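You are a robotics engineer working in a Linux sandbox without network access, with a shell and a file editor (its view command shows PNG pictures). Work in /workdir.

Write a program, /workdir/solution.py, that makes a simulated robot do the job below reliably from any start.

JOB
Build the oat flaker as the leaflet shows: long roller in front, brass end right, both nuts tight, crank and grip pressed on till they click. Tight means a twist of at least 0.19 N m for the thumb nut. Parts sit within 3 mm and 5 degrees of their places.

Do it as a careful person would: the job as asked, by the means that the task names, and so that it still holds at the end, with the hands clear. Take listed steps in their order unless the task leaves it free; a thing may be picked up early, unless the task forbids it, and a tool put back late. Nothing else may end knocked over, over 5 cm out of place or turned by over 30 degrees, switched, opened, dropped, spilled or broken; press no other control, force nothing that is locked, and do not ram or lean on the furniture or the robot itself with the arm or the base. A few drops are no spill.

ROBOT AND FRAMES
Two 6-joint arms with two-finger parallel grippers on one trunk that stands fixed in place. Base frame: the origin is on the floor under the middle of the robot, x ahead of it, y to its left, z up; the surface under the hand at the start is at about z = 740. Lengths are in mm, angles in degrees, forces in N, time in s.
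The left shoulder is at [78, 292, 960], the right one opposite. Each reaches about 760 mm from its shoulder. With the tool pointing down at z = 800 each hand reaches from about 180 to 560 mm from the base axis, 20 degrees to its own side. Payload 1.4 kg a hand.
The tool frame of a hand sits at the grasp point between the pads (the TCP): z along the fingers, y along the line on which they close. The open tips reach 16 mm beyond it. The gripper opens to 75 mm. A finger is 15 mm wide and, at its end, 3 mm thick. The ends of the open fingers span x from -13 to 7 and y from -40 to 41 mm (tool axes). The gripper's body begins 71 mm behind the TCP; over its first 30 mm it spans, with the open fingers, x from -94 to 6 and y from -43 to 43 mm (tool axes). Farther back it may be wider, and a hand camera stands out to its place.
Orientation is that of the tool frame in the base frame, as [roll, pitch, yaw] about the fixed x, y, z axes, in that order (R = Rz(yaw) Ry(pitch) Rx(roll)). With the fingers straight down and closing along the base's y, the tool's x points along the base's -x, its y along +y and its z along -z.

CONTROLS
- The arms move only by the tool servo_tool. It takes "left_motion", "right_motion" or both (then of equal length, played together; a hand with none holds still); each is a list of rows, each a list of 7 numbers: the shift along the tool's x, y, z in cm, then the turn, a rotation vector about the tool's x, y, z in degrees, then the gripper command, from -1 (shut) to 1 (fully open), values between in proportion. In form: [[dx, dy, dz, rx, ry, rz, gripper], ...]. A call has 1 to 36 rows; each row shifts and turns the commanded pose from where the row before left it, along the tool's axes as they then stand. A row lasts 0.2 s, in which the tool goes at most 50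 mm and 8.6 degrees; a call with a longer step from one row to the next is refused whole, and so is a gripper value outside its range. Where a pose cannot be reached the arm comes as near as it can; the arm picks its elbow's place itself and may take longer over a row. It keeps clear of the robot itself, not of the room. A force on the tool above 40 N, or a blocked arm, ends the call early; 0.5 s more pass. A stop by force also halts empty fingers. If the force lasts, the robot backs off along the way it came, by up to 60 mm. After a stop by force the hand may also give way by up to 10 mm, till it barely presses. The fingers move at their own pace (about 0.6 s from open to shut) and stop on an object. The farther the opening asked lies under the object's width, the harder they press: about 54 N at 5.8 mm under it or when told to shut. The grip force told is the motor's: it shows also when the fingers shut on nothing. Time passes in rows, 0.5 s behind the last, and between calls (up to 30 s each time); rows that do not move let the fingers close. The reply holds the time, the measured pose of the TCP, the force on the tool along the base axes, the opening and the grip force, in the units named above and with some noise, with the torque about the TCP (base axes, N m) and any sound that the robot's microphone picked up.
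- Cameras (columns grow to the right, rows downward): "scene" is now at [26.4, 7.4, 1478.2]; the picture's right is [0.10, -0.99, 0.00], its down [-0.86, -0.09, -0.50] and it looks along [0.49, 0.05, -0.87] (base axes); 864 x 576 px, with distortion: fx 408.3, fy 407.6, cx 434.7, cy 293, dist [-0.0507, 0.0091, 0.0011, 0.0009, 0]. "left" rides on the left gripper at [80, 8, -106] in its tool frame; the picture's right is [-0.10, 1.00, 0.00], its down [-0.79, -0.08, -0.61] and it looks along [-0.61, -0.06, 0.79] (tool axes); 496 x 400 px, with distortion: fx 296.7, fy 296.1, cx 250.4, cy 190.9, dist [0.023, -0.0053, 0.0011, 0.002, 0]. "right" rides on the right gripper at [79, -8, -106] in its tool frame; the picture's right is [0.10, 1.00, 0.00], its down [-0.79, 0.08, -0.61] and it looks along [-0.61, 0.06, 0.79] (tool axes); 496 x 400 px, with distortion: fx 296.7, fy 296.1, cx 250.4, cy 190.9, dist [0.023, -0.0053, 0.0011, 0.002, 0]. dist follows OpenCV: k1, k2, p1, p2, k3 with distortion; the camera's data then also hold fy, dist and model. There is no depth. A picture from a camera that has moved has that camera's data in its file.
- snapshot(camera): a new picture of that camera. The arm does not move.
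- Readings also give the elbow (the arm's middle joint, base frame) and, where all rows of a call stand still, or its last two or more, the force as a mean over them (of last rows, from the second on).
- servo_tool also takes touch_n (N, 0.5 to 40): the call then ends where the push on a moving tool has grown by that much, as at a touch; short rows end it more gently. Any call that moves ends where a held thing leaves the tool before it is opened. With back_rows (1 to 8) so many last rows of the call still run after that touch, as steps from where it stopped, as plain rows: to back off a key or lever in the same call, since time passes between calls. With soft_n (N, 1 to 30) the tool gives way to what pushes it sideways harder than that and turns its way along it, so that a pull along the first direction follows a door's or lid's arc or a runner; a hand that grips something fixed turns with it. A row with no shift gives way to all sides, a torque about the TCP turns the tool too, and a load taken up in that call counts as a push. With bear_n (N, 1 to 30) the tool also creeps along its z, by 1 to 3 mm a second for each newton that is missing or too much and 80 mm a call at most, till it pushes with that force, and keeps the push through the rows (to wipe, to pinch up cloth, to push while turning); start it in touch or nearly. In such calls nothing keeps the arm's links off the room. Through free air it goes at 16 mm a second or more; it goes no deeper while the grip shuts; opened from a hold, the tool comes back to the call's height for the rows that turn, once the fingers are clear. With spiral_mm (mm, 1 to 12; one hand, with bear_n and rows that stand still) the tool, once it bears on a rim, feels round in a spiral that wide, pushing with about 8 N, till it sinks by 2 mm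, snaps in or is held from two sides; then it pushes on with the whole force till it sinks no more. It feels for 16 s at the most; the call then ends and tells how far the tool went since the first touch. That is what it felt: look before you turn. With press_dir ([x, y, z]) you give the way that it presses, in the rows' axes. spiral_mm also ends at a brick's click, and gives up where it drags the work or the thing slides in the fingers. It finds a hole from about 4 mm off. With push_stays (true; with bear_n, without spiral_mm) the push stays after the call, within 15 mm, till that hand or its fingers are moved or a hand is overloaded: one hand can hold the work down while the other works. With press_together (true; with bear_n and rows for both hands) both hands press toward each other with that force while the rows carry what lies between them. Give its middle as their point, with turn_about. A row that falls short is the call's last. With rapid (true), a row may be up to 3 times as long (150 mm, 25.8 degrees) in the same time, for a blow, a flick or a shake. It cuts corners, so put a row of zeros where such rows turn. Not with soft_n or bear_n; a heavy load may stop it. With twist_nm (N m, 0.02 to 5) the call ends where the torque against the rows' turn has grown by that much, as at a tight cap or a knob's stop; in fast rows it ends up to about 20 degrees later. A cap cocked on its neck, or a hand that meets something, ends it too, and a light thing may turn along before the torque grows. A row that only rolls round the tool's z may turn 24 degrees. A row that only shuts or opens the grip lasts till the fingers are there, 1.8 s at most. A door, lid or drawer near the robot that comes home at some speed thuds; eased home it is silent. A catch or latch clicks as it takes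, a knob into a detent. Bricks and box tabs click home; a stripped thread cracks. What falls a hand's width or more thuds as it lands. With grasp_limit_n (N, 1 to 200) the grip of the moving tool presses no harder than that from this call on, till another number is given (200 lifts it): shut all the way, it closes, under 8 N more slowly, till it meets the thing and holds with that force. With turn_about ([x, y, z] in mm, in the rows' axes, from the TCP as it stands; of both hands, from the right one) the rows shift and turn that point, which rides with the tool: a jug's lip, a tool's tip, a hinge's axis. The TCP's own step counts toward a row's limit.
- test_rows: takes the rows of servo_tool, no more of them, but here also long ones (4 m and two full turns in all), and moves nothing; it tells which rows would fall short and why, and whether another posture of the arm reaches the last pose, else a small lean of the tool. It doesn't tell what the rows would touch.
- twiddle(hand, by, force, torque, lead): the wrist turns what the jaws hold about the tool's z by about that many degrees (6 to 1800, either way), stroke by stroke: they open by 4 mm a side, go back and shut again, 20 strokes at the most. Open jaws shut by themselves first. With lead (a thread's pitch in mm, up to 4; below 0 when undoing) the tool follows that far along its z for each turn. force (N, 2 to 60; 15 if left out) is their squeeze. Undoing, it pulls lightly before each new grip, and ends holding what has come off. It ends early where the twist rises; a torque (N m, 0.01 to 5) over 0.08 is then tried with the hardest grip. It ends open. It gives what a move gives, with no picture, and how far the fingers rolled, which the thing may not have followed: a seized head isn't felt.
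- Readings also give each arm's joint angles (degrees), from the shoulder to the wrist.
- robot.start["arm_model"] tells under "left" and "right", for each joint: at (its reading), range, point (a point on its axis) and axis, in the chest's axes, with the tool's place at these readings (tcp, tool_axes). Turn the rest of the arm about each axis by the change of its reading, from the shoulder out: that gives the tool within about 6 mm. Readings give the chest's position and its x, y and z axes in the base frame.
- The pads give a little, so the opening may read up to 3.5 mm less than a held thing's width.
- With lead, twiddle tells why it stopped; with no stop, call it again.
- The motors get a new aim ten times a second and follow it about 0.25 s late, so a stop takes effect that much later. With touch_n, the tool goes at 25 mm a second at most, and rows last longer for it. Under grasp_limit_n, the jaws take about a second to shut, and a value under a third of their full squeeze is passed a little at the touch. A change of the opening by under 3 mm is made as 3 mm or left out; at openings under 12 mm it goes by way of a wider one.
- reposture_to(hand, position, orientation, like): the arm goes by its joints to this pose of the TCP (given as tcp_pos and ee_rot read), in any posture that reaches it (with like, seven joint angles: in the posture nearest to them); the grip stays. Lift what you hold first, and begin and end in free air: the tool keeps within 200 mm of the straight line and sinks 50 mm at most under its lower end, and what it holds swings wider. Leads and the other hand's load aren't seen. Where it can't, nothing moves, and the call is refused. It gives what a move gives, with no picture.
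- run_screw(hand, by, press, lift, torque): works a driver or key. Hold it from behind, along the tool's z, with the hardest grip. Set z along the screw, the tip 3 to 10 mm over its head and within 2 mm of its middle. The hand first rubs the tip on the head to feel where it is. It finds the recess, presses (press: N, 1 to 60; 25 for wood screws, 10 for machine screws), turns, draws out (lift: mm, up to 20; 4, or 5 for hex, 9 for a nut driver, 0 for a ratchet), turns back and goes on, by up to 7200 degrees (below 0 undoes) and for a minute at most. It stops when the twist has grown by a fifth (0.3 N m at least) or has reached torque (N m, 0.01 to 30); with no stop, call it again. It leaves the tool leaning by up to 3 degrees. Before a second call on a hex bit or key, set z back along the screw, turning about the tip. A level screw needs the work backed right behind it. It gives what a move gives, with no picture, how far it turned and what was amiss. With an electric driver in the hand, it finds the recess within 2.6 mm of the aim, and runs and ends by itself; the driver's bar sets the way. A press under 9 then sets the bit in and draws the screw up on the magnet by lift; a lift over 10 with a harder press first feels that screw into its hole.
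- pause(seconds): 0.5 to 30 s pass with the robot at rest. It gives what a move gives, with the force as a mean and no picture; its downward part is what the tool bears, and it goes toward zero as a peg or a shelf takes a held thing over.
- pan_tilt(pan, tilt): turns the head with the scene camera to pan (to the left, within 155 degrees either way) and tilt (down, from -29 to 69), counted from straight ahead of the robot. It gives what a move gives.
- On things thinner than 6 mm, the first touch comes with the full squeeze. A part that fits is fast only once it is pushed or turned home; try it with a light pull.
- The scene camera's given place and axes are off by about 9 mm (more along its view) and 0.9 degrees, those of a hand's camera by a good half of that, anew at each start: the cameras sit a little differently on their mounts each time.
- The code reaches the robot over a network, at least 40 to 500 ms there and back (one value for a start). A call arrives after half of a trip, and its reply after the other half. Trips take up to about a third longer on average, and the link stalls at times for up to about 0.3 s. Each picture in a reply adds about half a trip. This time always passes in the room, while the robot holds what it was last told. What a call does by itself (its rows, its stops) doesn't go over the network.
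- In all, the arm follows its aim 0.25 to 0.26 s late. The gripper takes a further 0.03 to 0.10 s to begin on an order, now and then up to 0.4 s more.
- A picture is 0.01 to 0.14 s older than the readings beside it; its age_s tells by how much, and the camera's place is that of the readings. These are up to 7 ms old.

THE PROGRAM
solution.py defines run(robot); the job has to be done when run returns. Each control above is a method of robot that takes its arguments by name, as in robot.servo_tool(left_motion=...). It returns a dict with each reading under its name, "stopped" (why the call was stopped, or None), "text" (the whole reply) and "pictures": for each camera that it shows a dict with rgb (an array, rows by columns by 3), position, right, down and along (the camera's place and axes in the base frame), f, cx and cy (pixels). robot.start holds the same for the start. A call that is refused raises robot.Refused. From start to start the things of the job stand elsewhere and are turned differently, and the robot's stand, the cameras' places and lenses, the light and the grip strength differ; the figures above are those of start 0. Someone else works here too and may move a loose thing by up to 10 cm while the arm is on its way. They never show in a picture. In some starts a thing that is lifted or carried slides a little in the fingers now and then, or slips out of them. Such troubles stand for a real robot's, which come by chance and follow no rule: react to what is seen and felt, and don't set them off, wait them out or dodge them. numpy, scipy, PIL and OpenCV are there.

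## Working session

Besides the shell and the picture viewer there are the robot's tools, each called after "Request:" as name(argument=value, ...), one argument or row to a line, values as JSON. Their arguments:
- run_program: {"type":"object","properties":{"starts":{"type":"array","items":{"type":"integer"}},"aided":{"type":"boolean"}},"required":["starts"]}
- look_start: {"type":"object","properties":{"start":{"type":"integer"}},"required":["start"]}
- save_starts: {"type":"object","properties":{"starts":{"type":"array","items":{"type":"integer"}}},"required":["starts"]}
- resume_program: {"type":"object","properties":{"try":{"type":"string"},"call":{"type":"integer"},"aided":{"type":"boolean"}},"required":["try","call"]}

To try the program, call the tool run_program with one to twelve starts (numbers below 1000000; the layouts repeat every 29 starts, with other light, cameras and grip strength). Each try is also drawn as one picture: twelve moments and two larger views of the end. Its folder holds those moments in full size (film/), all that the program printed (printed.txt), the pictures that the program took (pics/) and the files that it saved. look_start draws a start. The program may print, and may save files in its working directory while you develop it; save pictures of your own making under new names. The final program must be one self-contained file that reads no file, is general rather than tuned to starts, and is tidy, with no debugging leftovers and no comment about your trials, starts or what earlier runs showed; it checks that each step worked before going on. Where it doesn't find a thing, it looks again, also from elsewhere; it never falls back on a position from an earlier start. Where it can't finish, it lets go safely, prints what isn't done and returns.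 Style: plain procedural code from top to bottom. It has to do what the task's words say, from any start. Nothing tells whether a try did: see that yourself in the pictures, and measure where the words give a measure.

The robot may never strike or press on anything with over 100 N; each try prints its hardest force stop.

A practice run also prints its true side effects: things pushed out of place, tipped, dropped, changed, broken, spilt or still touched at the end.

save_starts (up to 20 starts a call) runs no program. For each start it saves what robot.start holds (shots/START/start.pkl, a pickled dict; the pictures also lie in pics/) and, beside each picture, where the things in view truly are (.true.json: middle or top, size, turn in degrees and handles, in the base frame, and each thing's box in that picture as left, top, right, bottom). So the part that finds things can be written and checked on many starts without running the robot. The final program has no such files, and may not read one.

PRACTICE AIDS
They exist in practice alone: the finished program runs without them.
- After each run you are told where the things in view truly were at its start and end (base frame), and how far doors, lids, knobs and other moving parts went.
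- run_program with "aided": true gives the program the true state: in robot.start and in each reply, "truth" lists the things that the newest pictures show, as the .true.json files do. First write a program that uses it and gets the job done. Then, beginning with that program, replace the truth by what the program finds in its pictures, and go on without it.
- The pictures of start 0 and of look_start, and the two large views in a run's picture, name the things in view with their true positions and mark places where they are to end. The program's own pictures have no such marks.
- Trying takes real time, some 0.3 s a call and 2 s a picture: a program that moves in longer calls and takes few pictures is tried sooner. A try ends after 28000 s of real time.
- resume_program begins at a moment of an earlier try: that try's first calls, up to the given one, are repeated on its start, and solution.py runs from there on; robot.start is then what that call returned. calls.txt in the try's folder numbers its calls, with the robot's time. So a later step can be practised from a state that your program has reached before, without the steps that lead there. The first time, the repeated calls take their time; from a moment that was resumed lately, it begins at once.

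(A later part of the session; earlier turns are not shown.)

```bash
cd /workdir && ls -la . src dev runs && wc -l src/*.py
```

```text
.:
total 56
drwxr-xr-x  8 agent agent  4096 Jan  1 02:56 .
drwxr-xr-x 22 root  root   4096 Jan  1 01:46 ..
drwxr-xr-x  2 agent agent  4096 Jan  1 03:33 dev
drwxr-xr-x  2 agent agent  4096 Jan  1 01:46 pics
drwxr-xr-x 12 agent agent  4096 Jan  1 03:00 runs
drwxr-xr-x 34 agent agent  4096 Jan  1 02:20 shots
-rw-r--r--  1 agent agent 13578 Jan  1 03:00 solution.py
drwxr-xr-x  2 agent agent  4096 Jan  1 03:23 src
drwxr-xr-x  3 agent agent  4096 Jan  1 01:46 start0
-rw-r--r--  1 agent agent   493 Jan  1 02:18 tr.py

dev:
total 124
drwxr-xr-x 2 agent agent  4096 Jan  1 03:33 .
drwxr-xr-x 8 agent agent  4096 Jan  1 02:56 ..
-rw-r--r-- 1 agent agent  1089 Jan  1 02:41 basefit.py
-rw-r--r-- 1 agent agent   745 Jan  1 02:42 basefit2.py
-rw-r--r-- 1 agent agent   700 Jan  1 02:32 crop.py
-rw-r--r-- 1 agent agent  3340 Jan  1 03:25 dims.py
-rw-r--r-- 1 agent agent  3856 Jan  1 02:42 ds.py
-rw-r--r-- 1 agent agent  2865 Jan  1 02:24 e1.py
-rw-r--r-- 1 agent agent  2285 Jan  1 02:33 e2.py
-rw-r--r-- 1 agent agent  2366 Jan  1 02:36 e3.py
-rw-r--r-- 1 agent agent  4659 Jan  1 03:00 e4.py
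-rw-r--r-- 1 agent agent  1156 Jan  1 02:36 ehead.py
-rw-r--r-- 1 agent agent  1502 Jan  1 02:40 fing.py
-rw-r--r-- 1 agent agent  3565 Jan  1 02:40 fing2.py
-rw-r--r-- 1 agent agent 11167 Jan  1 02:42 geo.py
-rw-r--r-- 1 agent agent  1918 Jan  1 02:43 kin.py
-rw-r--r-- 1 agent agent  1461 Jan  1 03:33 kin2.py
-rw-r--r-- 1 agent agent  1097 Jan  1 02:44 lens.py
-rw-r--r-- 1 agent agent  3015 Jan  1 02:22 lib0.py
-rw-r--r-- 1 agent agent   440 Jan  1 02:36 models.py
-rw-r--r-- 1 agent agent   678 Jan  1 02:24 mont.py
-rw-r--r-- 1 agent agent  6249 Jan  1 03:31 off.py
-rw-r--r-- 1 agent agent  1355 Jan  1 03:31 par.pkl
-rw-r--r-- 1 agent agent   729 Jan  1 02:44 pm.py
-rw-r--r-- 1 agent agent  4495 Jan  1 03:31 pm2.py
-rw-r--r-- 1 agent agent   900 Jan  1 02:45 t.py

runs:
total 48
drwxr-xr-x 12 agent agent 4096 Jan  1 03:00 .
drwxr-xr-x  8 agent agent 4096 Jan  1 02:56 ..
drwxr-xr-x  4 agent agent 4096 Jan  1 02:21 003_start18
drwxr-xr-x  4 agent agent 4096 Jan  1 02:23 004_start10
drwxr-xr-x  4 agent agent 4096 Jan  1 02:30 005_start10
drwxr-xr-x  4 agent agent 4096 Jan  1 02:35 006_start1
drwxr-xr-x  4 agent agent 4096 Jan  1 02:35 006_start11
drwxr-xr-x  4 agent agent 4096 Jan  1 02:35 006_start24
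drwxr-xr-x  4 agent agent 4096 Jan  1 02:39 007_start18
drwxr-xr-x  4 agent agent 4096 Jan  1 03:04 008_start0
drwxr-xr-x  4 agent agent 4096 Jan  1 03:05 008_start2
drwxr-xr-x  4 agent agent 4096 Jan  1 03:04 008_start9

src:
total 44
drwxr-xr-x 2 agent agent  4096 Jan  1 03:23 .
drwxr-xr-x 8 agent agent  4096 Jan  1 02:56 ..
-rw-r--r-- 1 agent agent  5422 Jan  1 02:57 a_geom.py
-rw-r--r-- 1 agent agent  2360 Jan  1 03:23 b_model.py
-rw-r--r-- 1 agent agent  3497 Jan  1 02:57 c_arm.py
-rw-r--r-- 1 agent agent  4971 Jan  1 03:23 d_belief.py
-rw-r--r-- 1 agent agent 10729 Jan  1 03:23 e_vision.py
  164 src/a_geom.py
   39 src/b_model.py
   79 src/c_arm.py
  134 src/d_belief.py
  220 src/e_vision.py
  636 total
```

```bash
cd /workdir && cat src/a_geom.py src/b_model.py src/c_arm.py
```

```text
"""Builds the oat flaker: base, cheeks, bearings, rollers, keepers, deck, nuts, crank, grip, hopper, lid, box.

Lengths are in mm and angles in degrees unless a name says otherwise. Poses are 4x4 matrices.
"""
import itertools

import cv2
import numpy as np
from scipy.spatial import ConvexHull

TABLE = 740.0
HANDS = ("left", "right")
SIDE = {"left": 1, "right": -1}
EYE = np.eye(4)


# ------------------------------------------------------------------ poses

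def shift(x=0.0, y=0.0, z=0.0):
    T = np.eye(4)
    T[:3, 3] = x, y, z
    return T


def turn(axis, angle):
    c, s = np.cos(np.radians(angle)), np.sin(np.radians(angle))
    i, j = (axis + 1) % 3, (axis + 2) % 3
    T = np.eye(4)
    T[i, i], T[i, j], T[j, i], T[j, j] = c, -s, s, c
    return T


def inv(T):
    U = np.eye(4)
    U[:3, :3] = T[:3, :3].T
    U[:3, 3] = -T[:3, :3].T @ T[:3, 3]
    return U


def apply(T, P):
    return np.asarray(P, float) @ T[:3, :3].T + T[:3, 3]


def twist(d):
    """The pose for a shift d[:3] and a rotation vector d[3:] in radians."""
    T = shift(*d[:3])
    T[:3, :3] = cv2.Rodrigues(np.array(d[3:], float))[0]
    return T


def untwist(T):
    R = T[:3, :3]
    w = np.array([R[2, 1] - R[1, 2], R[0, 2] - R[2, 0], R[1, 0] - R[0, 1]]) / 2
    if np.trace(R) < 2.999:
        w = cv2.Rodrigues(R)[0].ravel()
    return np.concatenate([T[:3, 3], w])


def adjoint(T):
    """Carries a small twist from the frame T to the frame that T is given in."""
    x, y, z = T[:3, 3]
    A = np.zeros((6, 6))
    A[:3, :3] = A[3:, 3:] = T[:3, :3]
    A[:3, 3:] = np.array([[0, -z, y], [z, 0, -x], [-y, x, 0]]) @ T[:3, :3]
    return A


def gap(A, B):
    """Distance and angle between two poses."""
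    cosine = (np.trace(A[:3, :3].T @ B[:3, :3]) - 1) / 2
    return np.linalg.norm(A[:3, 3] - B[:3, 3]), np.degrees(np.arccos(np.clip(cosine, -1, 1)))


def blend(A, B, share):
    return A @ twist(share * untwist(inv(A) @ B))


def frame(origin, y, z):
    y, z = np.array(y, float) / np.linalg.norm(y), np.array(z, float) / np.linalg.norm(z)
    T = shift(*origin)
    T[:3, :3] = np.array([np.cross(y, z), y, z]).T
    return T


def heading(v):
    return np.degrees(np.arctan2(v[1], v[0]))


def wrap(angle):
    return (angle + 180) % 360 - 180


def spread(mm, degrees):
    """Standard deviations of a twist from one or three lengths and one or three angles."""
    return np.concatenate([np.ones(3) * mm, np.radians(np.ones(3) * degrees)])


# ------------------------------------------------------------------ shapes

def solid(points, colour=None, smooth=False):
    points = np.array(points, float)
    hull = ConvexHull(points)
    planes, label = np.unique(np.round(hull.equations, 4) + 0.0, axis=0, return_inverse=True)
    normals = planes[label.ravel(), :3]
    edges = []
    for i, triangle in enumerate(hull.simplices):
        for k, j in enumerate(hull.neighbors[i]):
            bend = normals[i] @ normals[j]
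            if i < j and bend < 0.9999:
                edges.append((*np.delete(triangle, k), normals[i], normals[j], smooth and bend > 0.8))
    return dict(points=points, planes=planes, edges=edges, faces=(points[hull.simplices], normals), colour=colour)


def box(x, y, z, colour=None):
    """A block; each extent is a pair of limits or a half width."""
    limits = [(-a, a) if np.isscalar(a) else a for a in (x, y, z)]
    return solid(list(itertools.product(*limits)), colour)


def ring(axis, centre, radius, at, n=20):
    a = np.arange(n) * 2 * np.pi / n
    return np.insert(np.c_[centre[0] + radius * np.cos(a), centre[1] + radius * np.sin(a)], axis, at, axis=1)


def rod(axis, centre, radius, span, colour=None, n=20):
    return solid(np.vstack([ring(axis, centre, radius, at, n) for at in span]), colour, True)


def depth(planes, P):
    """Signed distance (a lower bound outside) from each solid to each point."""
    return (planes[:, :, :3] @ P.T + planes[:, :, 3:]).max(1)


def hull_of(solids, step=4.0):
    """Solids with points along their edges, for telling what touches what."""
    planes = np.zeros((len(solids), max(len(s["planes"]) for s in solids), 4))
    planes[:, :, 3] = -1e6
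    wire = []
    for i, s in enumerate(solids):
        planes[i, :len(s["planes"])] = s["planes"]
        for a, b, *_ in s["edges"]:
            a, b = s["points"][a], s["points"][b]
            wire.append(np.linspace(a, b, 2 + int(np.linalg.norm(b - a) / step)))
    wire = np.vstack(wire)
    wire = wire[np.unique(np.round(wire / (step / 3)), axis=0, return_index=True)[1]]
    points = np.vstack([s["points"] for s in solids])
    low, high = points.min(0), points.max(0)
    return dict(solids=solids, planes=planes, wire=wire, points=points, low=low, high=high,
                mid=(low + high) / 2, radius=np.linalg.norm(points - (low + high) / 2, axis=1).max())


def clearance(a, A, b, B, most):
    """Distance between shape a at pose A and shape b at pose B, as far as it is under `most`."""
    T = inv(A) @ B
    middle = T[:3, :3] @ b["mid"] + T[:3, 3]
    if np.linalg.norm(middle - np.clip(middle, a["low"], a["high"])) > b["radius"] + most:
        return most
    for shape, P in ((a, apply(T, b["wire"])), (b, apply(inv(T), a["wire"]))):
        P = P[((P > shape["low"] - most) & (P < shape["high"] + most)).all(1)]
        if len(P):
            most = min(most, depth(shape["planes"], P).min())
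        if most < 0:
            break
    return most


def model(solids, holes=(), step=2.5):
    """A shape with the edges that show in pictures and coloured points on its faces.

    An edge row holds: point, direction, the normals of both faces, whether it is a facet of a round face, length.
    """
    shape = hull_of(solids, 3.0)
    rows = []
    for s in solids:
        for a, b, first, second, smooth in s["edges"]:
            a, b = s["points"][a], s["points"][b]
            length = np.linalg.norm(b - a)
            n = max(1, round(length / step))
            rows += [[*(a + (b - a) * (k + 0.5) / n), *(b - a) / length, *first, *second, smooth, length / n] for k in range(n)]
    rows = np.array(rows)
    angle = (np.arange(24)[:, None] + 0.5) * np.pi / 12
    around = rows[:, None, :3] + 0.2 * (np.cos(angle) * rows[:, None, 6:9] + np.sin(angle) * np.cross(rows[:, 3:6], rows[:, 6:9])[:, None])
    deep = depth(shape["planes"], around.reshape(-1, 3))
    inside = (deep.min(0) < 0).reshape(-1, 24)
    colours = np.array([s["colour"] for s in solids])[deep.argmin(0)].reshape(-1, 24)
    mixed = np.array([len(set(c[i])) > 1 for c, i in zip(colours, inside)])
    rows = rows[~inside.all(1) & ((inside.sum(1) != 12) | mixed | (rows[:, 12] > 0))]
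    rows = rows[np.sort(np.unique(np.round(rows[:, :3] * 2), axis=0, return_index=True)[1])]
    for axis, centre, radius, at in holes:
        P = ring(axis, centre, radius, at, 12)
        along = (np.roll(P, -1, 0) - np.roll(P, 1, 0)) / radius
        rows = np.vstack([rows, np.c_[P, along, np.zeros((12, 7)), np.full(12, radius / 2)]])
    corners = np.vstack([s["faces"][0] for s in solids])
    normals = np.vstack([s["faces"][1] for s in solids])
    paint = np.concatenate([[COLOURS.index(s["colour"])] * len(s["faces"][1]) for s in solids])
    area = np.linalg.norm(np.cross(corners[:, 1] - corners[:, 0], corners[:, 2] - corners[:, 0]), axis=1) / 2
    picks = np.searchsorted(np.cumsum(area), (np.arange(900) + 0.5) / 900 * area.sum())
    P = np.einsum("ni,nik->nk", np.random.default_rng(0).dirichlet(np.ones(3), 900), corners[picks])
    outer = depth(shape["planes"], P + 0.3 * normals[picks]).min(0) > 0
    return dict(shape, edge=rows, skin=P[outer], normals=normals[picks][outer], paint=paint[picks][outer], patch=area.sum() / 900)


COLOURS = ["table", "wood", "green", "steel", "bronze", "brass", "brown", "red", "cream"]


# ------------------------------------------------------------------ the arms

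DOWN = turn(1, 180)
UPPER_ARM, FOREARM, WRIST = 264.0, 252.2, 74.0
TOOL = shift(44.0, 0, 166.3)
JOINT_AXES = (2, 1, 1, 1, 0, 2)
LINKS = (None, shift(20), shift(z=UPPER_ARM), shift(z=FOREARM), shift(z=WRIST), EYE)
JOINT_LOW = np.array([-125, -70, 16, -69, -83, -113.0])
JOINT_HIGH = np.array([125, 113, 150, 97, 83, 113.0])
MOUNT = {"right": np.array([[0.0976, -0.7872, -0.6089, 79.5], [0.9952, 0.0772, 0.0597, -7.8],
                            [0.0, -0.6118, 0.791, -105.8], [0, 0, 0, 1]])}
MOUNT["left"] = np.diag([1, -1, 1, 1.0]) @ MOUNT["right"] @ np.diag([-1, 1, 1, 1.0])


def shoulder(hand):
    return shift(60, 300 * SIDE[hand], 960)


def chain(hand, q):
    """The frames of the six joints and of the tool."""
    frames, T = [], shoulder(hand)
    for link, axis, angle in zip(LINKS, JOINT_AXES, q):
        T = (T if link is None else T @ link) @ turn(axis, angle)
        frames.append(T)
    return frames + [T @ TOOL]


def joints_for(hand, T):
    """Joint angles, elbow up, that bring the tool to T or stretch the arm toward it."""
    W = inv(shoulder(hand)) @ T @ inv(TOOL)
    yaw = heading(W[:3, 3])
    W = turn(2, -yaw) @ W
    pitch = np.arctan2(W[0, 2], W[2, 2])
    swing = -np.degrees(np.arcsin(np.clip(W[1, 2], -1, 1)))
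    out, up = W[0, 3] - 20 - WRIST * np.sin(pitch), W[2, 3] - WRIST * np.cos(pitch)
    elbow = np.arccos(np.clip((out ** 2 + up ** 2 - UPPER_ARM ** 2 - FOREARM ** 2) / (2 * UPPER_ARM * FOREARM), -1, 1))
    lift = np.arctan2(out, up) - np.arctan2(FOREARM * np.sin(elbow), UPPER_ARM + FOREARM * np.cos(elbow))
    lift, elbow, pitch = np.degrees([lift, elbow, pitch])
    roll = np.degrees(np.arctan2(W[1, 0], W[1, 1]))
    return np.array([yaw, lift, elbow, wrap(pitch - lift - elbow), swing, roll])


def slack(hand, T):
    """How many degrees the tightest joint has to spare at T; below zero T is out of reach."""
    q = joints_for(hand, T)
    return min((q - JOINT_LOW).min(), (JOINT_HIGH - q).min())


FINGER_SECTIONS = ((16.0, -5.0, 6.3, 3.0), (0.0, -18.5, 7.2, 5.0), (-13.0, -30.0, 7.8, 7.0),
                   (-42.0, -62.0, 8.5, 19.0), (-56.0, -94.0, 9.0, 25.0), (-70.0, -94.0, 9.0, 26.0))


def finger_shape(side):
    cuts = [[(x, side * y, z) for x in (back, front) for y in (0, thick)] for z, back, front, thick in FINGER_SECTIONS]
    return hull_of([solid(a + b) for a, b in zip(cuts, cuts[1:])], 3.0)


FINGERS = {side: finger_shape(side) for side in (1, -1)}
PALM = hull_of([box((-95, 9), 46, (-101, -68)), rod(2, (-44, 0), 32, (-200, -101), n=12)], 6.0)
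LENS = hull_of([box(17, 17, (-30, 4))], 6.0)
STALK = hull_of([solid([(x + a, y, z + b) for x, z in ((-15, -150), (85, -120)) for a, b in ((0, 0), (3, 12), (1, -6))
                        for y in (-14, 14)])], 6.0)
WRIST_MOTOR = hull_of([rod(0, (0, 0), 34, (-36, 98), n=12)], 8.0)
WRIST_LINK = hull_of([box((-38, 70), 40, (-36, 45))], 8.0)
FOREARM_LINK = hull_of([box((-45, 35), 32, (0, FOREARM))], 12.0)


def hand_shapes(hand, T, width):
    """The fingers, the gripper's body and the camera, each with its pose."""
    return [(FINGERS[1], T @ shift(y=width / 2)), (FINGERS[-1], T @ shift(y=-width / 2)),
            (PALM, T), (LENS, T @ MOUNT[hand]), (STALK, T)]


def arm_shapes(hand, T):
    frames = chain(hand, joints_for(hand, T))
    return [(WRIST_MOTOR, frames[3] @ shift(z=WRIST) @ turn(2, 180)), (WRIST_LINK, frames[3] @ turn(2, 180)),
            (FOREARM_LINK, frames[2])]
```

```bash
cd /workdir && cat src/d_belief.py src/e_vision.py
```

```text
# ------------------------------------------------------------------ what is known, and how well
# One Kalman filter holds the errors of both arms, the place of the scene camera and the pose of every thing.
# An arm's errors: six joint offsets, the sag of three joints, twists at the tool and at the foot, and a
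# twist that changes as the arm moves.

WANDER = spread(0.7, 0.15)
ARM_SPREAD = np.concatenate([np.radians([1.5] * 6), np.radians([1.0] * 3), spread((3, 3, 5), 1.0), spread(3, 0.5), WANDER])

arms = {}
things = {}
belief = {}


def new_block(sd):
    n = len(belief["cov"])
    belief["cov"] = np.pad(belief["cov"], (0, len(sd)))
    belief["cov"][n:, n:] = np.diag(sd ** 2)
    return slice(n, n + len(sd))


def add_thing(name, kind):
    things[name] = dict(kind=kind, parent=None, local=None, placed=False, block=new_block(spread(1, 1)))


def true_pose(hand, reading):
    """Where the tool really is for a reading, and how that depends on the arm's errors."""
    error = arms[hand]["error"]
    q = joints_for(hand, reading)
    frames = chain(hand, q)
    out = np.array([np.cos(np.radians(q[0])), np.sin(np.radians(q[0])), 0]) / 1000
    weight = apply(reading, (-35, 0, -110))
    load = np.array([(weight - frames[j][:3, 3]) @ out for j in (1, 2, 3)]) * (1.6, 1.6, 1.0)
    load[0] += (frames[2][:3, 3] - frames[1][:3, 3]) @ out
    bent = chain(hand, q + np.degrees(error[:6] + np.r_[0, error[6:9] * load, 0, 0]))
    foot = shoulder(hand)
    tool = bent[-1] @ inv(frames[-1]) @ reading @ twist(error[9:15] + error[21:])
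    back = inv(tool)
    joints = np.array([adjoint(back @ F)[:, 3 + axis] for F, axis in zip(bent, JOINT_AXES)]).T
    slope = np.hstack([joints, joints[:, 1:4] * load, np.eye(6), adjoint(back @ foot), np.eye(6)])
    return foot @ twist(error[15:21]) @ inv(foot) @ tool, slope


def reading_for(hand, goal):
    reading = goal
    for _ in range(4):
        reading = reading @ inv(true_pose(hand, reading)[0]) @ goal
    return reading


def estimate(name):
    """The pose of a thing or a hand, and how it depends on all that is estimated."""
    slope = np.zeros((6, len(belief["cov"])))
    if name is None:
        return EYE, slope
    if name in HANDS:
        T, slope[:, arms[name]["block"]] = true_pose(name, arms[name]["reading"])
        return T, slope
    thing = things[name]
    T, slope = estimate(thing["parent"])
    slope = adjoint(inv(thing["local"])) @ slope
    slope[:, thing["block"]] += np.eye(6)
    return T @ thing["local"], slope


def where(name):
    if name is None:
        return EYE
    if name in HANDS:
        return arms[name]["tool"]
    return where(things[name]["parent"]) @ things[name]["local"]


def relative(name, to):
    """The pose of one thing in another's frame, and its slope."""
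    (A, slope_a), (B, slope_b) = estimate(to), estimate(name)
    T = inv(A) @ B
    return T, slope_b - adjoint(inv(T)) @ slope_a


def loosen(name, sd, axes=EYE):
    """Adds doubt to a thing's pose; `axes` is the frame of `sd` within the thing."""
    block = things[name]["block"]
    belief["cov"][block, block] += adjoint(axes) @ np.diag(sd ** 2) @ adjoint(axes).T


def put(name, parent, local, sd, axes=EYE):
    """Forgets where a thing was and sets it anew."""
    thing = things[name]
    thing.update(parent=parent, local=local)
    belief["cov"][thing["block"], :] = belief["cov"][:, thing["block"]] = 0
    loosen(name, sd, axes)


def upright(T):
    """The frame within T that has the room's axes."""
    return shift(*T[:3, 3]) if T is EYE else inv(T) @ shift(*T[:3, 3])


def attach(name, parent):
    """Lets a thing ride on another parent from now on."""
    local, slope = relative(name, parent)
    change = np.eye(len(belief["cov"]))
    change[things[name]["block"]] = slope
    belief["cov"] = change @ belief["cov"] @ change.T
    things[name].update(parent=parent, local=local)


def learn(slope, miss, noise):
    """The filter's update for a measurement that misses what was expected by `miss`."""
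    cov = belief["cov"]
    gain = np.linalg.solve(slope @ cov @ slope.T + noise, slope @ cov).T
    step = gain @ miss
    cov = cov - gain @ slope @ cov
    belief["cov"] = (cov + cov.T) / 2
    for hand, arm in arms.items():
        arm["error"] = arm["error"] + step[arm["block"]]
        arm["tool"] = true_pose(hand, arm["reading"])[0]
    for thing in things.values():
        if thing["local"] is not None:
            thing["local"] = thing["local"] @ twist(step[thing["block"]])


def note_reading(hand, reading):
    arm = arms[hand]
    kept = np.exp(-np.abs(joints_for(hand, reading) - joints_for(hand, arm["reading"])).max() / 40)
    wander = slice(arm["block"].stop - 6, arm["block"].stop)
    arm["error"][-6:] *= kept
    belief["cov"][wander, :] *= kept
    belief["cov"][:, wander] *= kept
    belief["cov"][wander, wander] += (1 - kept ** 2) * np.diag(WANDER ** 2)
    arm["reading"] = reading
    arm["tool"] = true_pose(hand, reading)[0]


# ------------------------------------------------------------------ matching shapes to pictures

def camera_place(picture):
    u, _, v = np.linalg.svd(np.array([picture["right"], picture["down"], picture["along"]]).T)
    T = shift(*picture["position"])
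    T[:3, :3] = u @ v
    return T


def pixels(view, Q):
    z = np.maximum(Q[..., 2], 1.0)
    x, y = Q[..., 0] / z, Q[..., 1] / z
    k1, k2, p1, p2 = view["dist"][:4]
    r = np.minimum(x * x + y * y, 2.5)
    gain = 1 + k1 * r + k2 * r * r
    return np.stack([view["f"] * (x * gain + 2 * p1 * x * y + p2 * (r + 2 * x * x)) + view["cx"],
                     view["fy"] * (y * gain + p1 * (r + 2 * y * y) + 2 * p2 * x * y) + view["cy"]], -1)


def hidden(shape, T, Q):
    """Which points Q, in the camera's frame, lie behind the shape at pose T."""
    out = np.zeros(len(Q), bool)
    middle = apply(T, shape["mid"])
    share = np.clip(Q @ middle / (Q * Q).sum(1), 0, 1)
    near = np.linalg.norm(Q * share[:, None] - middle, axis=1) < shape["radius"]
    if near.any():
        planes = shape["planes"]
        ahead = planes[:, :, :3] @ (T[:3, :3].T @ T[:3, 3]) - planes[:, :, 3] - 0.2
        pace = planes[:, :, :3] @ (Q[near] @ T[:3, :3]).T
        share = ahead[:, :, None] / np.where(np.abs(pace) < 1e-9, 1e-9, pace)
        enters = np.where(pace <= -1e-9, share, 0).max(1)
        leaves = np.where(pace > -1e-9, share, 1).min(1)
        out[near] = (np.maximum(enters, 0) < np.minimum(leaves, 1)).any(0)
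    return out


def in_sight(view, Q, chosen, covers):
    """Of the chosen points, those that are in the picture and not covered."""
    uv = pixels(view, Q)
    height, width = view["rgb"].shape[:2]
    chosen = np.flatnonzero(chosen & (Q[:, 2] > 20) & (uv > 2).all(1) & (uv < (width - 3, height - 3)).all(1))
    for shape, T in covers:
        if len(chosen):
            chosen = chosen[~hidden(shape, T, Q[chosen])]
    return chosen, uv[chosen]


def seen_edges(view, shape, T, covers):
    """The edge points of a shape that show: index, pixel, normal in the picture and length in pixels."""
    edge, R = shape["edge"], T[:3, :3]
    Q = apply(T, edge[:, :3])
    outline = (edge[:, 6:9] @ R.T * Q).sum(1) * (edge[:, 9:12] @ R.T * Q).sum(1) < 0
    index, uv = in_sight(view, Q, outline | (edge[:, 12] == 0), [(shape, T), *covers])
    along = (pixels(view, Q[index] + 0.1 * edge[index, 3:6] @ R.T) - uv) * 10
    scale = np.linalg.norm(along, axis=1) + 1e-9
    return index, uv, along[:, ::-1] * (-1, 1) / scale[:, None], scale * edge[index, 13]


def seen_skin(view, shape, T, covers):
    """The face points of a shape that show: index, pixel and area in pixels."""
    Q = apply(T, shape["skin"])
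    facing = -(shape["normals"] @ T[:3, :3].T * Q).sum(1)
    index, uv = in_sight(view, Q, facing > 0, [(shape, T), *covers])
    return index, uv, shape["patch"] * view["f"] ** 2 * facing[index] / Q[index, 2] ** 3


def edge_slope(view, T, P, normal):
    """How far edge points move along their normals in the picture when the shape is twisted."""
    Q = apply(T, P)
    pull = normal * (view["f"], view["fy"]) / Q[:, 2:]
    pull = np.c_[pull, -(pull * Q[:, :2]).sum(1) / Q[:, 2]] @ T[:3, :3]
    return np.c_[pull, np.cross(P, pull)]


def edge_peaks(view, uv, normal, reach):
    """Places and strengths of the steps in brightness or colour along each normal."""
    s = np.arange(-reach - 1, reach + 1.01, 0.5)
    line = 0
    for aside in (-1.2, 0, 1.2):
        at = (uv[:, None] + s[:, None] * normal[:, None] + aside * (normal[:, ::-1] * (1, -1))[:, None]).astype(np.float32)
        line = line + cv2.remap(view["tone"], at[..., 0], at[..., 1], cv2.INTER_LINEAR, borderMode=cv2.BORDER_REPLICATE) / 3
    line = np.exp(line)
    step = np.linalg.norm(line[:, 2:] - line[:, :-2], axis=2)
    before, here, after = step[:, :-2], step[:, 1:-1], step[:, 2:]
    peak = (here > before) & (here >= after)
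    contrast = (here / line[:, 2:-2].mean(2)) ** 2
    return (s[2:-2] + 0.25 * peak * (before - after) / np.minimum(before - 2 * here + after, -1e-6),
            peak * contrast / (contrast + 0.06 ** 2))


def fit_edges(view, shape, T, expected, doubt, covers, widths=(3, 2, 1)):
    """Draws a shape onto the edges of the picture, held near its expected pose by the covariance `doubt`."""
    hold = np.linalg.inv(doubt + np.diag(spread(0.1, 0.05) ** 2))
    for width in widths:
        index, uv, normal, length = seen_edges(view, shape, T, covers)
        if length.sum() < 25:
            return dict(pose=T, quality=0.0, length=0.0)
        place, strength = edge_peaks(view, uv, normal, int(2.5 * width + 1))
        P, share, rows = shape["edge"][index, :3], np.minimum(length / 6, 1), np.arange(len(index))
        for narrow in (width, 0.8 * width, 0.65 * width):
            miss = place - ((pixels(view, apply(T, P)) - uv) * normal).sum(1)[:, None]
            match = strength * np.exp(-0.5 * (miss / narrow) ** 2)
            miss, match = miss[rows, match.argmax(1)], match.max(1)
            slope = edge_slope(view, T, P, normal)
            weight = match * share / max(narrow, 0.7) ** 2
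            info, pull = slope.T @ (slope * weight[:, None]), slope.T @ (weight * miss)
            step = np.linalg.solve(info + hold, pull - hold @ untwist(inv(expected) @ T))
            T = T @ twist(step)
    off = untwist(inv(expected) @ T)
    return dict(pose=T, quality=match @ share / share.sum(), length=length.sum(), info=info,
                pull=pull - info @ step + info @ off, strain=off @ hold @ off)


def edge_map(view, blur):
    """Edge strength for each of 12 directions of the normal, flattened."""
    if ("edges", blur) not in view:
        gx, gy = (cv2.Sobel(view["tone"], cv2.CV_32F, k, 1 - k, scale=1 / 8) for k in (1, 0))
        xx, yy, xy = (gx * gx).sum(2), (gy * gy).sum(2), (gx * gy).sum(2)
        layers = []
        for a in np.arange(12) * np.pi / 12:
            power = np.maximum(np.cos(a) ** 2 * xx + np.sin(a) ** 2 * yy + np.sin(2 * a) * xy, 0)
            layer = np.sqrt(power) / (np.sqrt(power) + 0.08) * (power / (xx + yy + 1e-9)) ** 4
            layer = cv2.dilate(layer.astype(np.float32), np.ones((2 * int(blur) - 1,) * 2, np.uint8))
            layers.append(cv2.GaussianBlur(layer, (0, 0), 0.8 * blur))
        view["edges", blur] = np.array(layers)
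    return view["edges", blur]


def thinned(weights, most):
    return np.searchsorted(np.cumsum(weights), (np.arange(most) + 0.5) / most * weights.sum())


def direction(normal):
    return np.round(np.arctan2(normal[:, 1], normal[:, 0]) * 12 / np.pi).astype(int) % 12


def look_up(maps, layer, uv):
    at = np.round(uv).astype(int)
    return maps[layer, np.clip(at[..., 1], 0, maps.shape[1] - 1), np.clip(at[..., 0], 0, maps.shape[2] - 1)]


def guesses(view, shape, T, doubt, covers):
    """The poses within the doubt about T whose edges match the picture best."""
    index, uv, normal, length = seen_edges(view, shape, T, covers)
    if length.sum() < 25:
        return []
    few = thinned(length, 120)
    P, normal = shape["edge"][index[few], :3], normal[few]
    root = np.linalg.cholesky(doubt + np.diag(spread(0.01, 0.01) ** 2))
    _, sizes, ways = np.linalg.svd(edge_slope(view, T, P, normal) @ root / np.sqrt(len(P)), full_matrices=False)
    if sizes[0] < 0.8:
        return [T]
    pitch = 1.5
    while np.prod(2 * np.floor(3.2 * sizes / pitch) + 1) > 30000:
        pitch *= 1.15
    grid = np.array(list(itertools.product(*[np.arange(-int(3.2 * s / pitch), int(3.2 * s / pitch) + 1) * pitch / s for s in sizes])))
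    grid = grid[(grid ** 2).sum(1) < 14]
    steps = grid @ ways @ root.T
    turned = np.cross(steps[:, None, 3:], P)
    Q = apply(T, P + steps[:, None, :3] + turned + np.cross(steps[:, None, 3:], turned) / 2)
    score = look_up(edge_map(view, 1 if pitch < 2.5 else 2 if pitch < 5 else 3), direction(normal), pixels(view, Q)).mean(1)
    score -= 0.002 * (grid ** 2).sum(1)
    found = []
    while len(found) < 4 and score.max() > 0:
        best = score.argmax()
        found.append(T @ twist(steps[best]))
        score[np.linalg.norm((grid - grid[best]) * sizes, axis=1) < 2 * pitch] = 0
    return found


def match_shape(view, shape, T, doubt, covers):
    fits = [fit_edges(view, shape, start, T, doubt, covers) for start in guesses(view, shape, T, doubt, covers)]
    return max(fits, key=lambda fit: fit["quality"] - 0.003 * fit.get("strain", 0), default=dict(quality=0.0, length=0.0))


def take_fit(fit, slope):
    """Feeds a fit into the filter; `slope` belongs to the pose that the fit was held to."""
    sizes, ways = np.linalg.eigh(fit["info"])
    root = (ways * np.sqrt(np.maximum(sizes, 1e-9))).T
    noise = 2 * np.eye(6) + root @ np.diag(spread(0.15, 0.1) ** 2) @ root.T
    learn(root @ slope, np.linalg.solve(root.T, fit["pull"]), noise)


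FINGER_OUTLINE = np.array([[4.43, 24.97, -60.0], [8.61, 23.29, -55.11], [7.74, 6.65, -12.86], [6.55, 2.5, 15.94],
                           [5.79, -0.03, 15.97], [-4.84, -0.03, 15.98], [-18.23, -0.11, 0.09],
                           [-36.24, 1.11, -19.99], [-54.53, 2.05, -41.99]])


def finger_edges(width):
    rows = []
    for side in (-1, 1):
        line = FINGER_OUTLINE * (1, side, 1) + (0, side * width / 2, 0)
        for a, b, n in zip(line, line[1:], (3, 14, 10, 2, 4, 5, 6, 6)):
            rows += [[*(a + (b - a) * (k + 0.5) / n), *(b - a) / np.linalg.norm(b - a), *[0] * 7, 3] for k in range(n)]
    return dict(edge=np.array(rows), mid=np.zeros(3), radius=0)


def find_mount(view, hand, width):
    """The place of a hand's camera, from the outline of the fingers in its picture."""
    fit = match_shape(view, finger_edges(width), inv(MOUNT[hand]), np.diag(spread((4, 4, 6), 0.3) ** 2), [])
    return inv(fit["pose"]) if fit["quality"] > 0.45 else None


FINGER_SHADES = {side: hull_of([solid([(x, side * y, z) for z, back, front, thick in cut for x in (back, front) for y in (-0.6, thick)])
                                for cut in (((17, -5.5, 7.3, 3.5), (-13, -31, 8.7, 7.7)),
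                                            ((-13, -31, 8.7, 7.7), (-55, -68, 9.5, 24.5), (-66, -94, 9.5, 26)))]) for side in (1, -1)}
RAIL_SHADE = hull_of([box((-20, 9.5), (-38, 27), (-80, -62))])
PALM_SHADE = hull_of([box((-94, -2), 48, (-110, -70))])


def own_shades(hand, width):
    """What a hand hides from its own camera, in the tool's frame."""
    rail = shift(y=width / 2) if hand == "left" else shift(y=11 - width / 2)
    return [(FINGER_SHADES[1], shift(y=width / 2)), (FINGER_SHADES[-1], shift(y=-width / 2)), (RAIL_SHADE, rail), (PALM_SHADE, EYE)]


def new_view(picture):
    return dict(picture, tone=cv2.GaussianBlur(np.log(picture["rgb"].astype(np.float32) + 30), (0, 0), 0.6))
```

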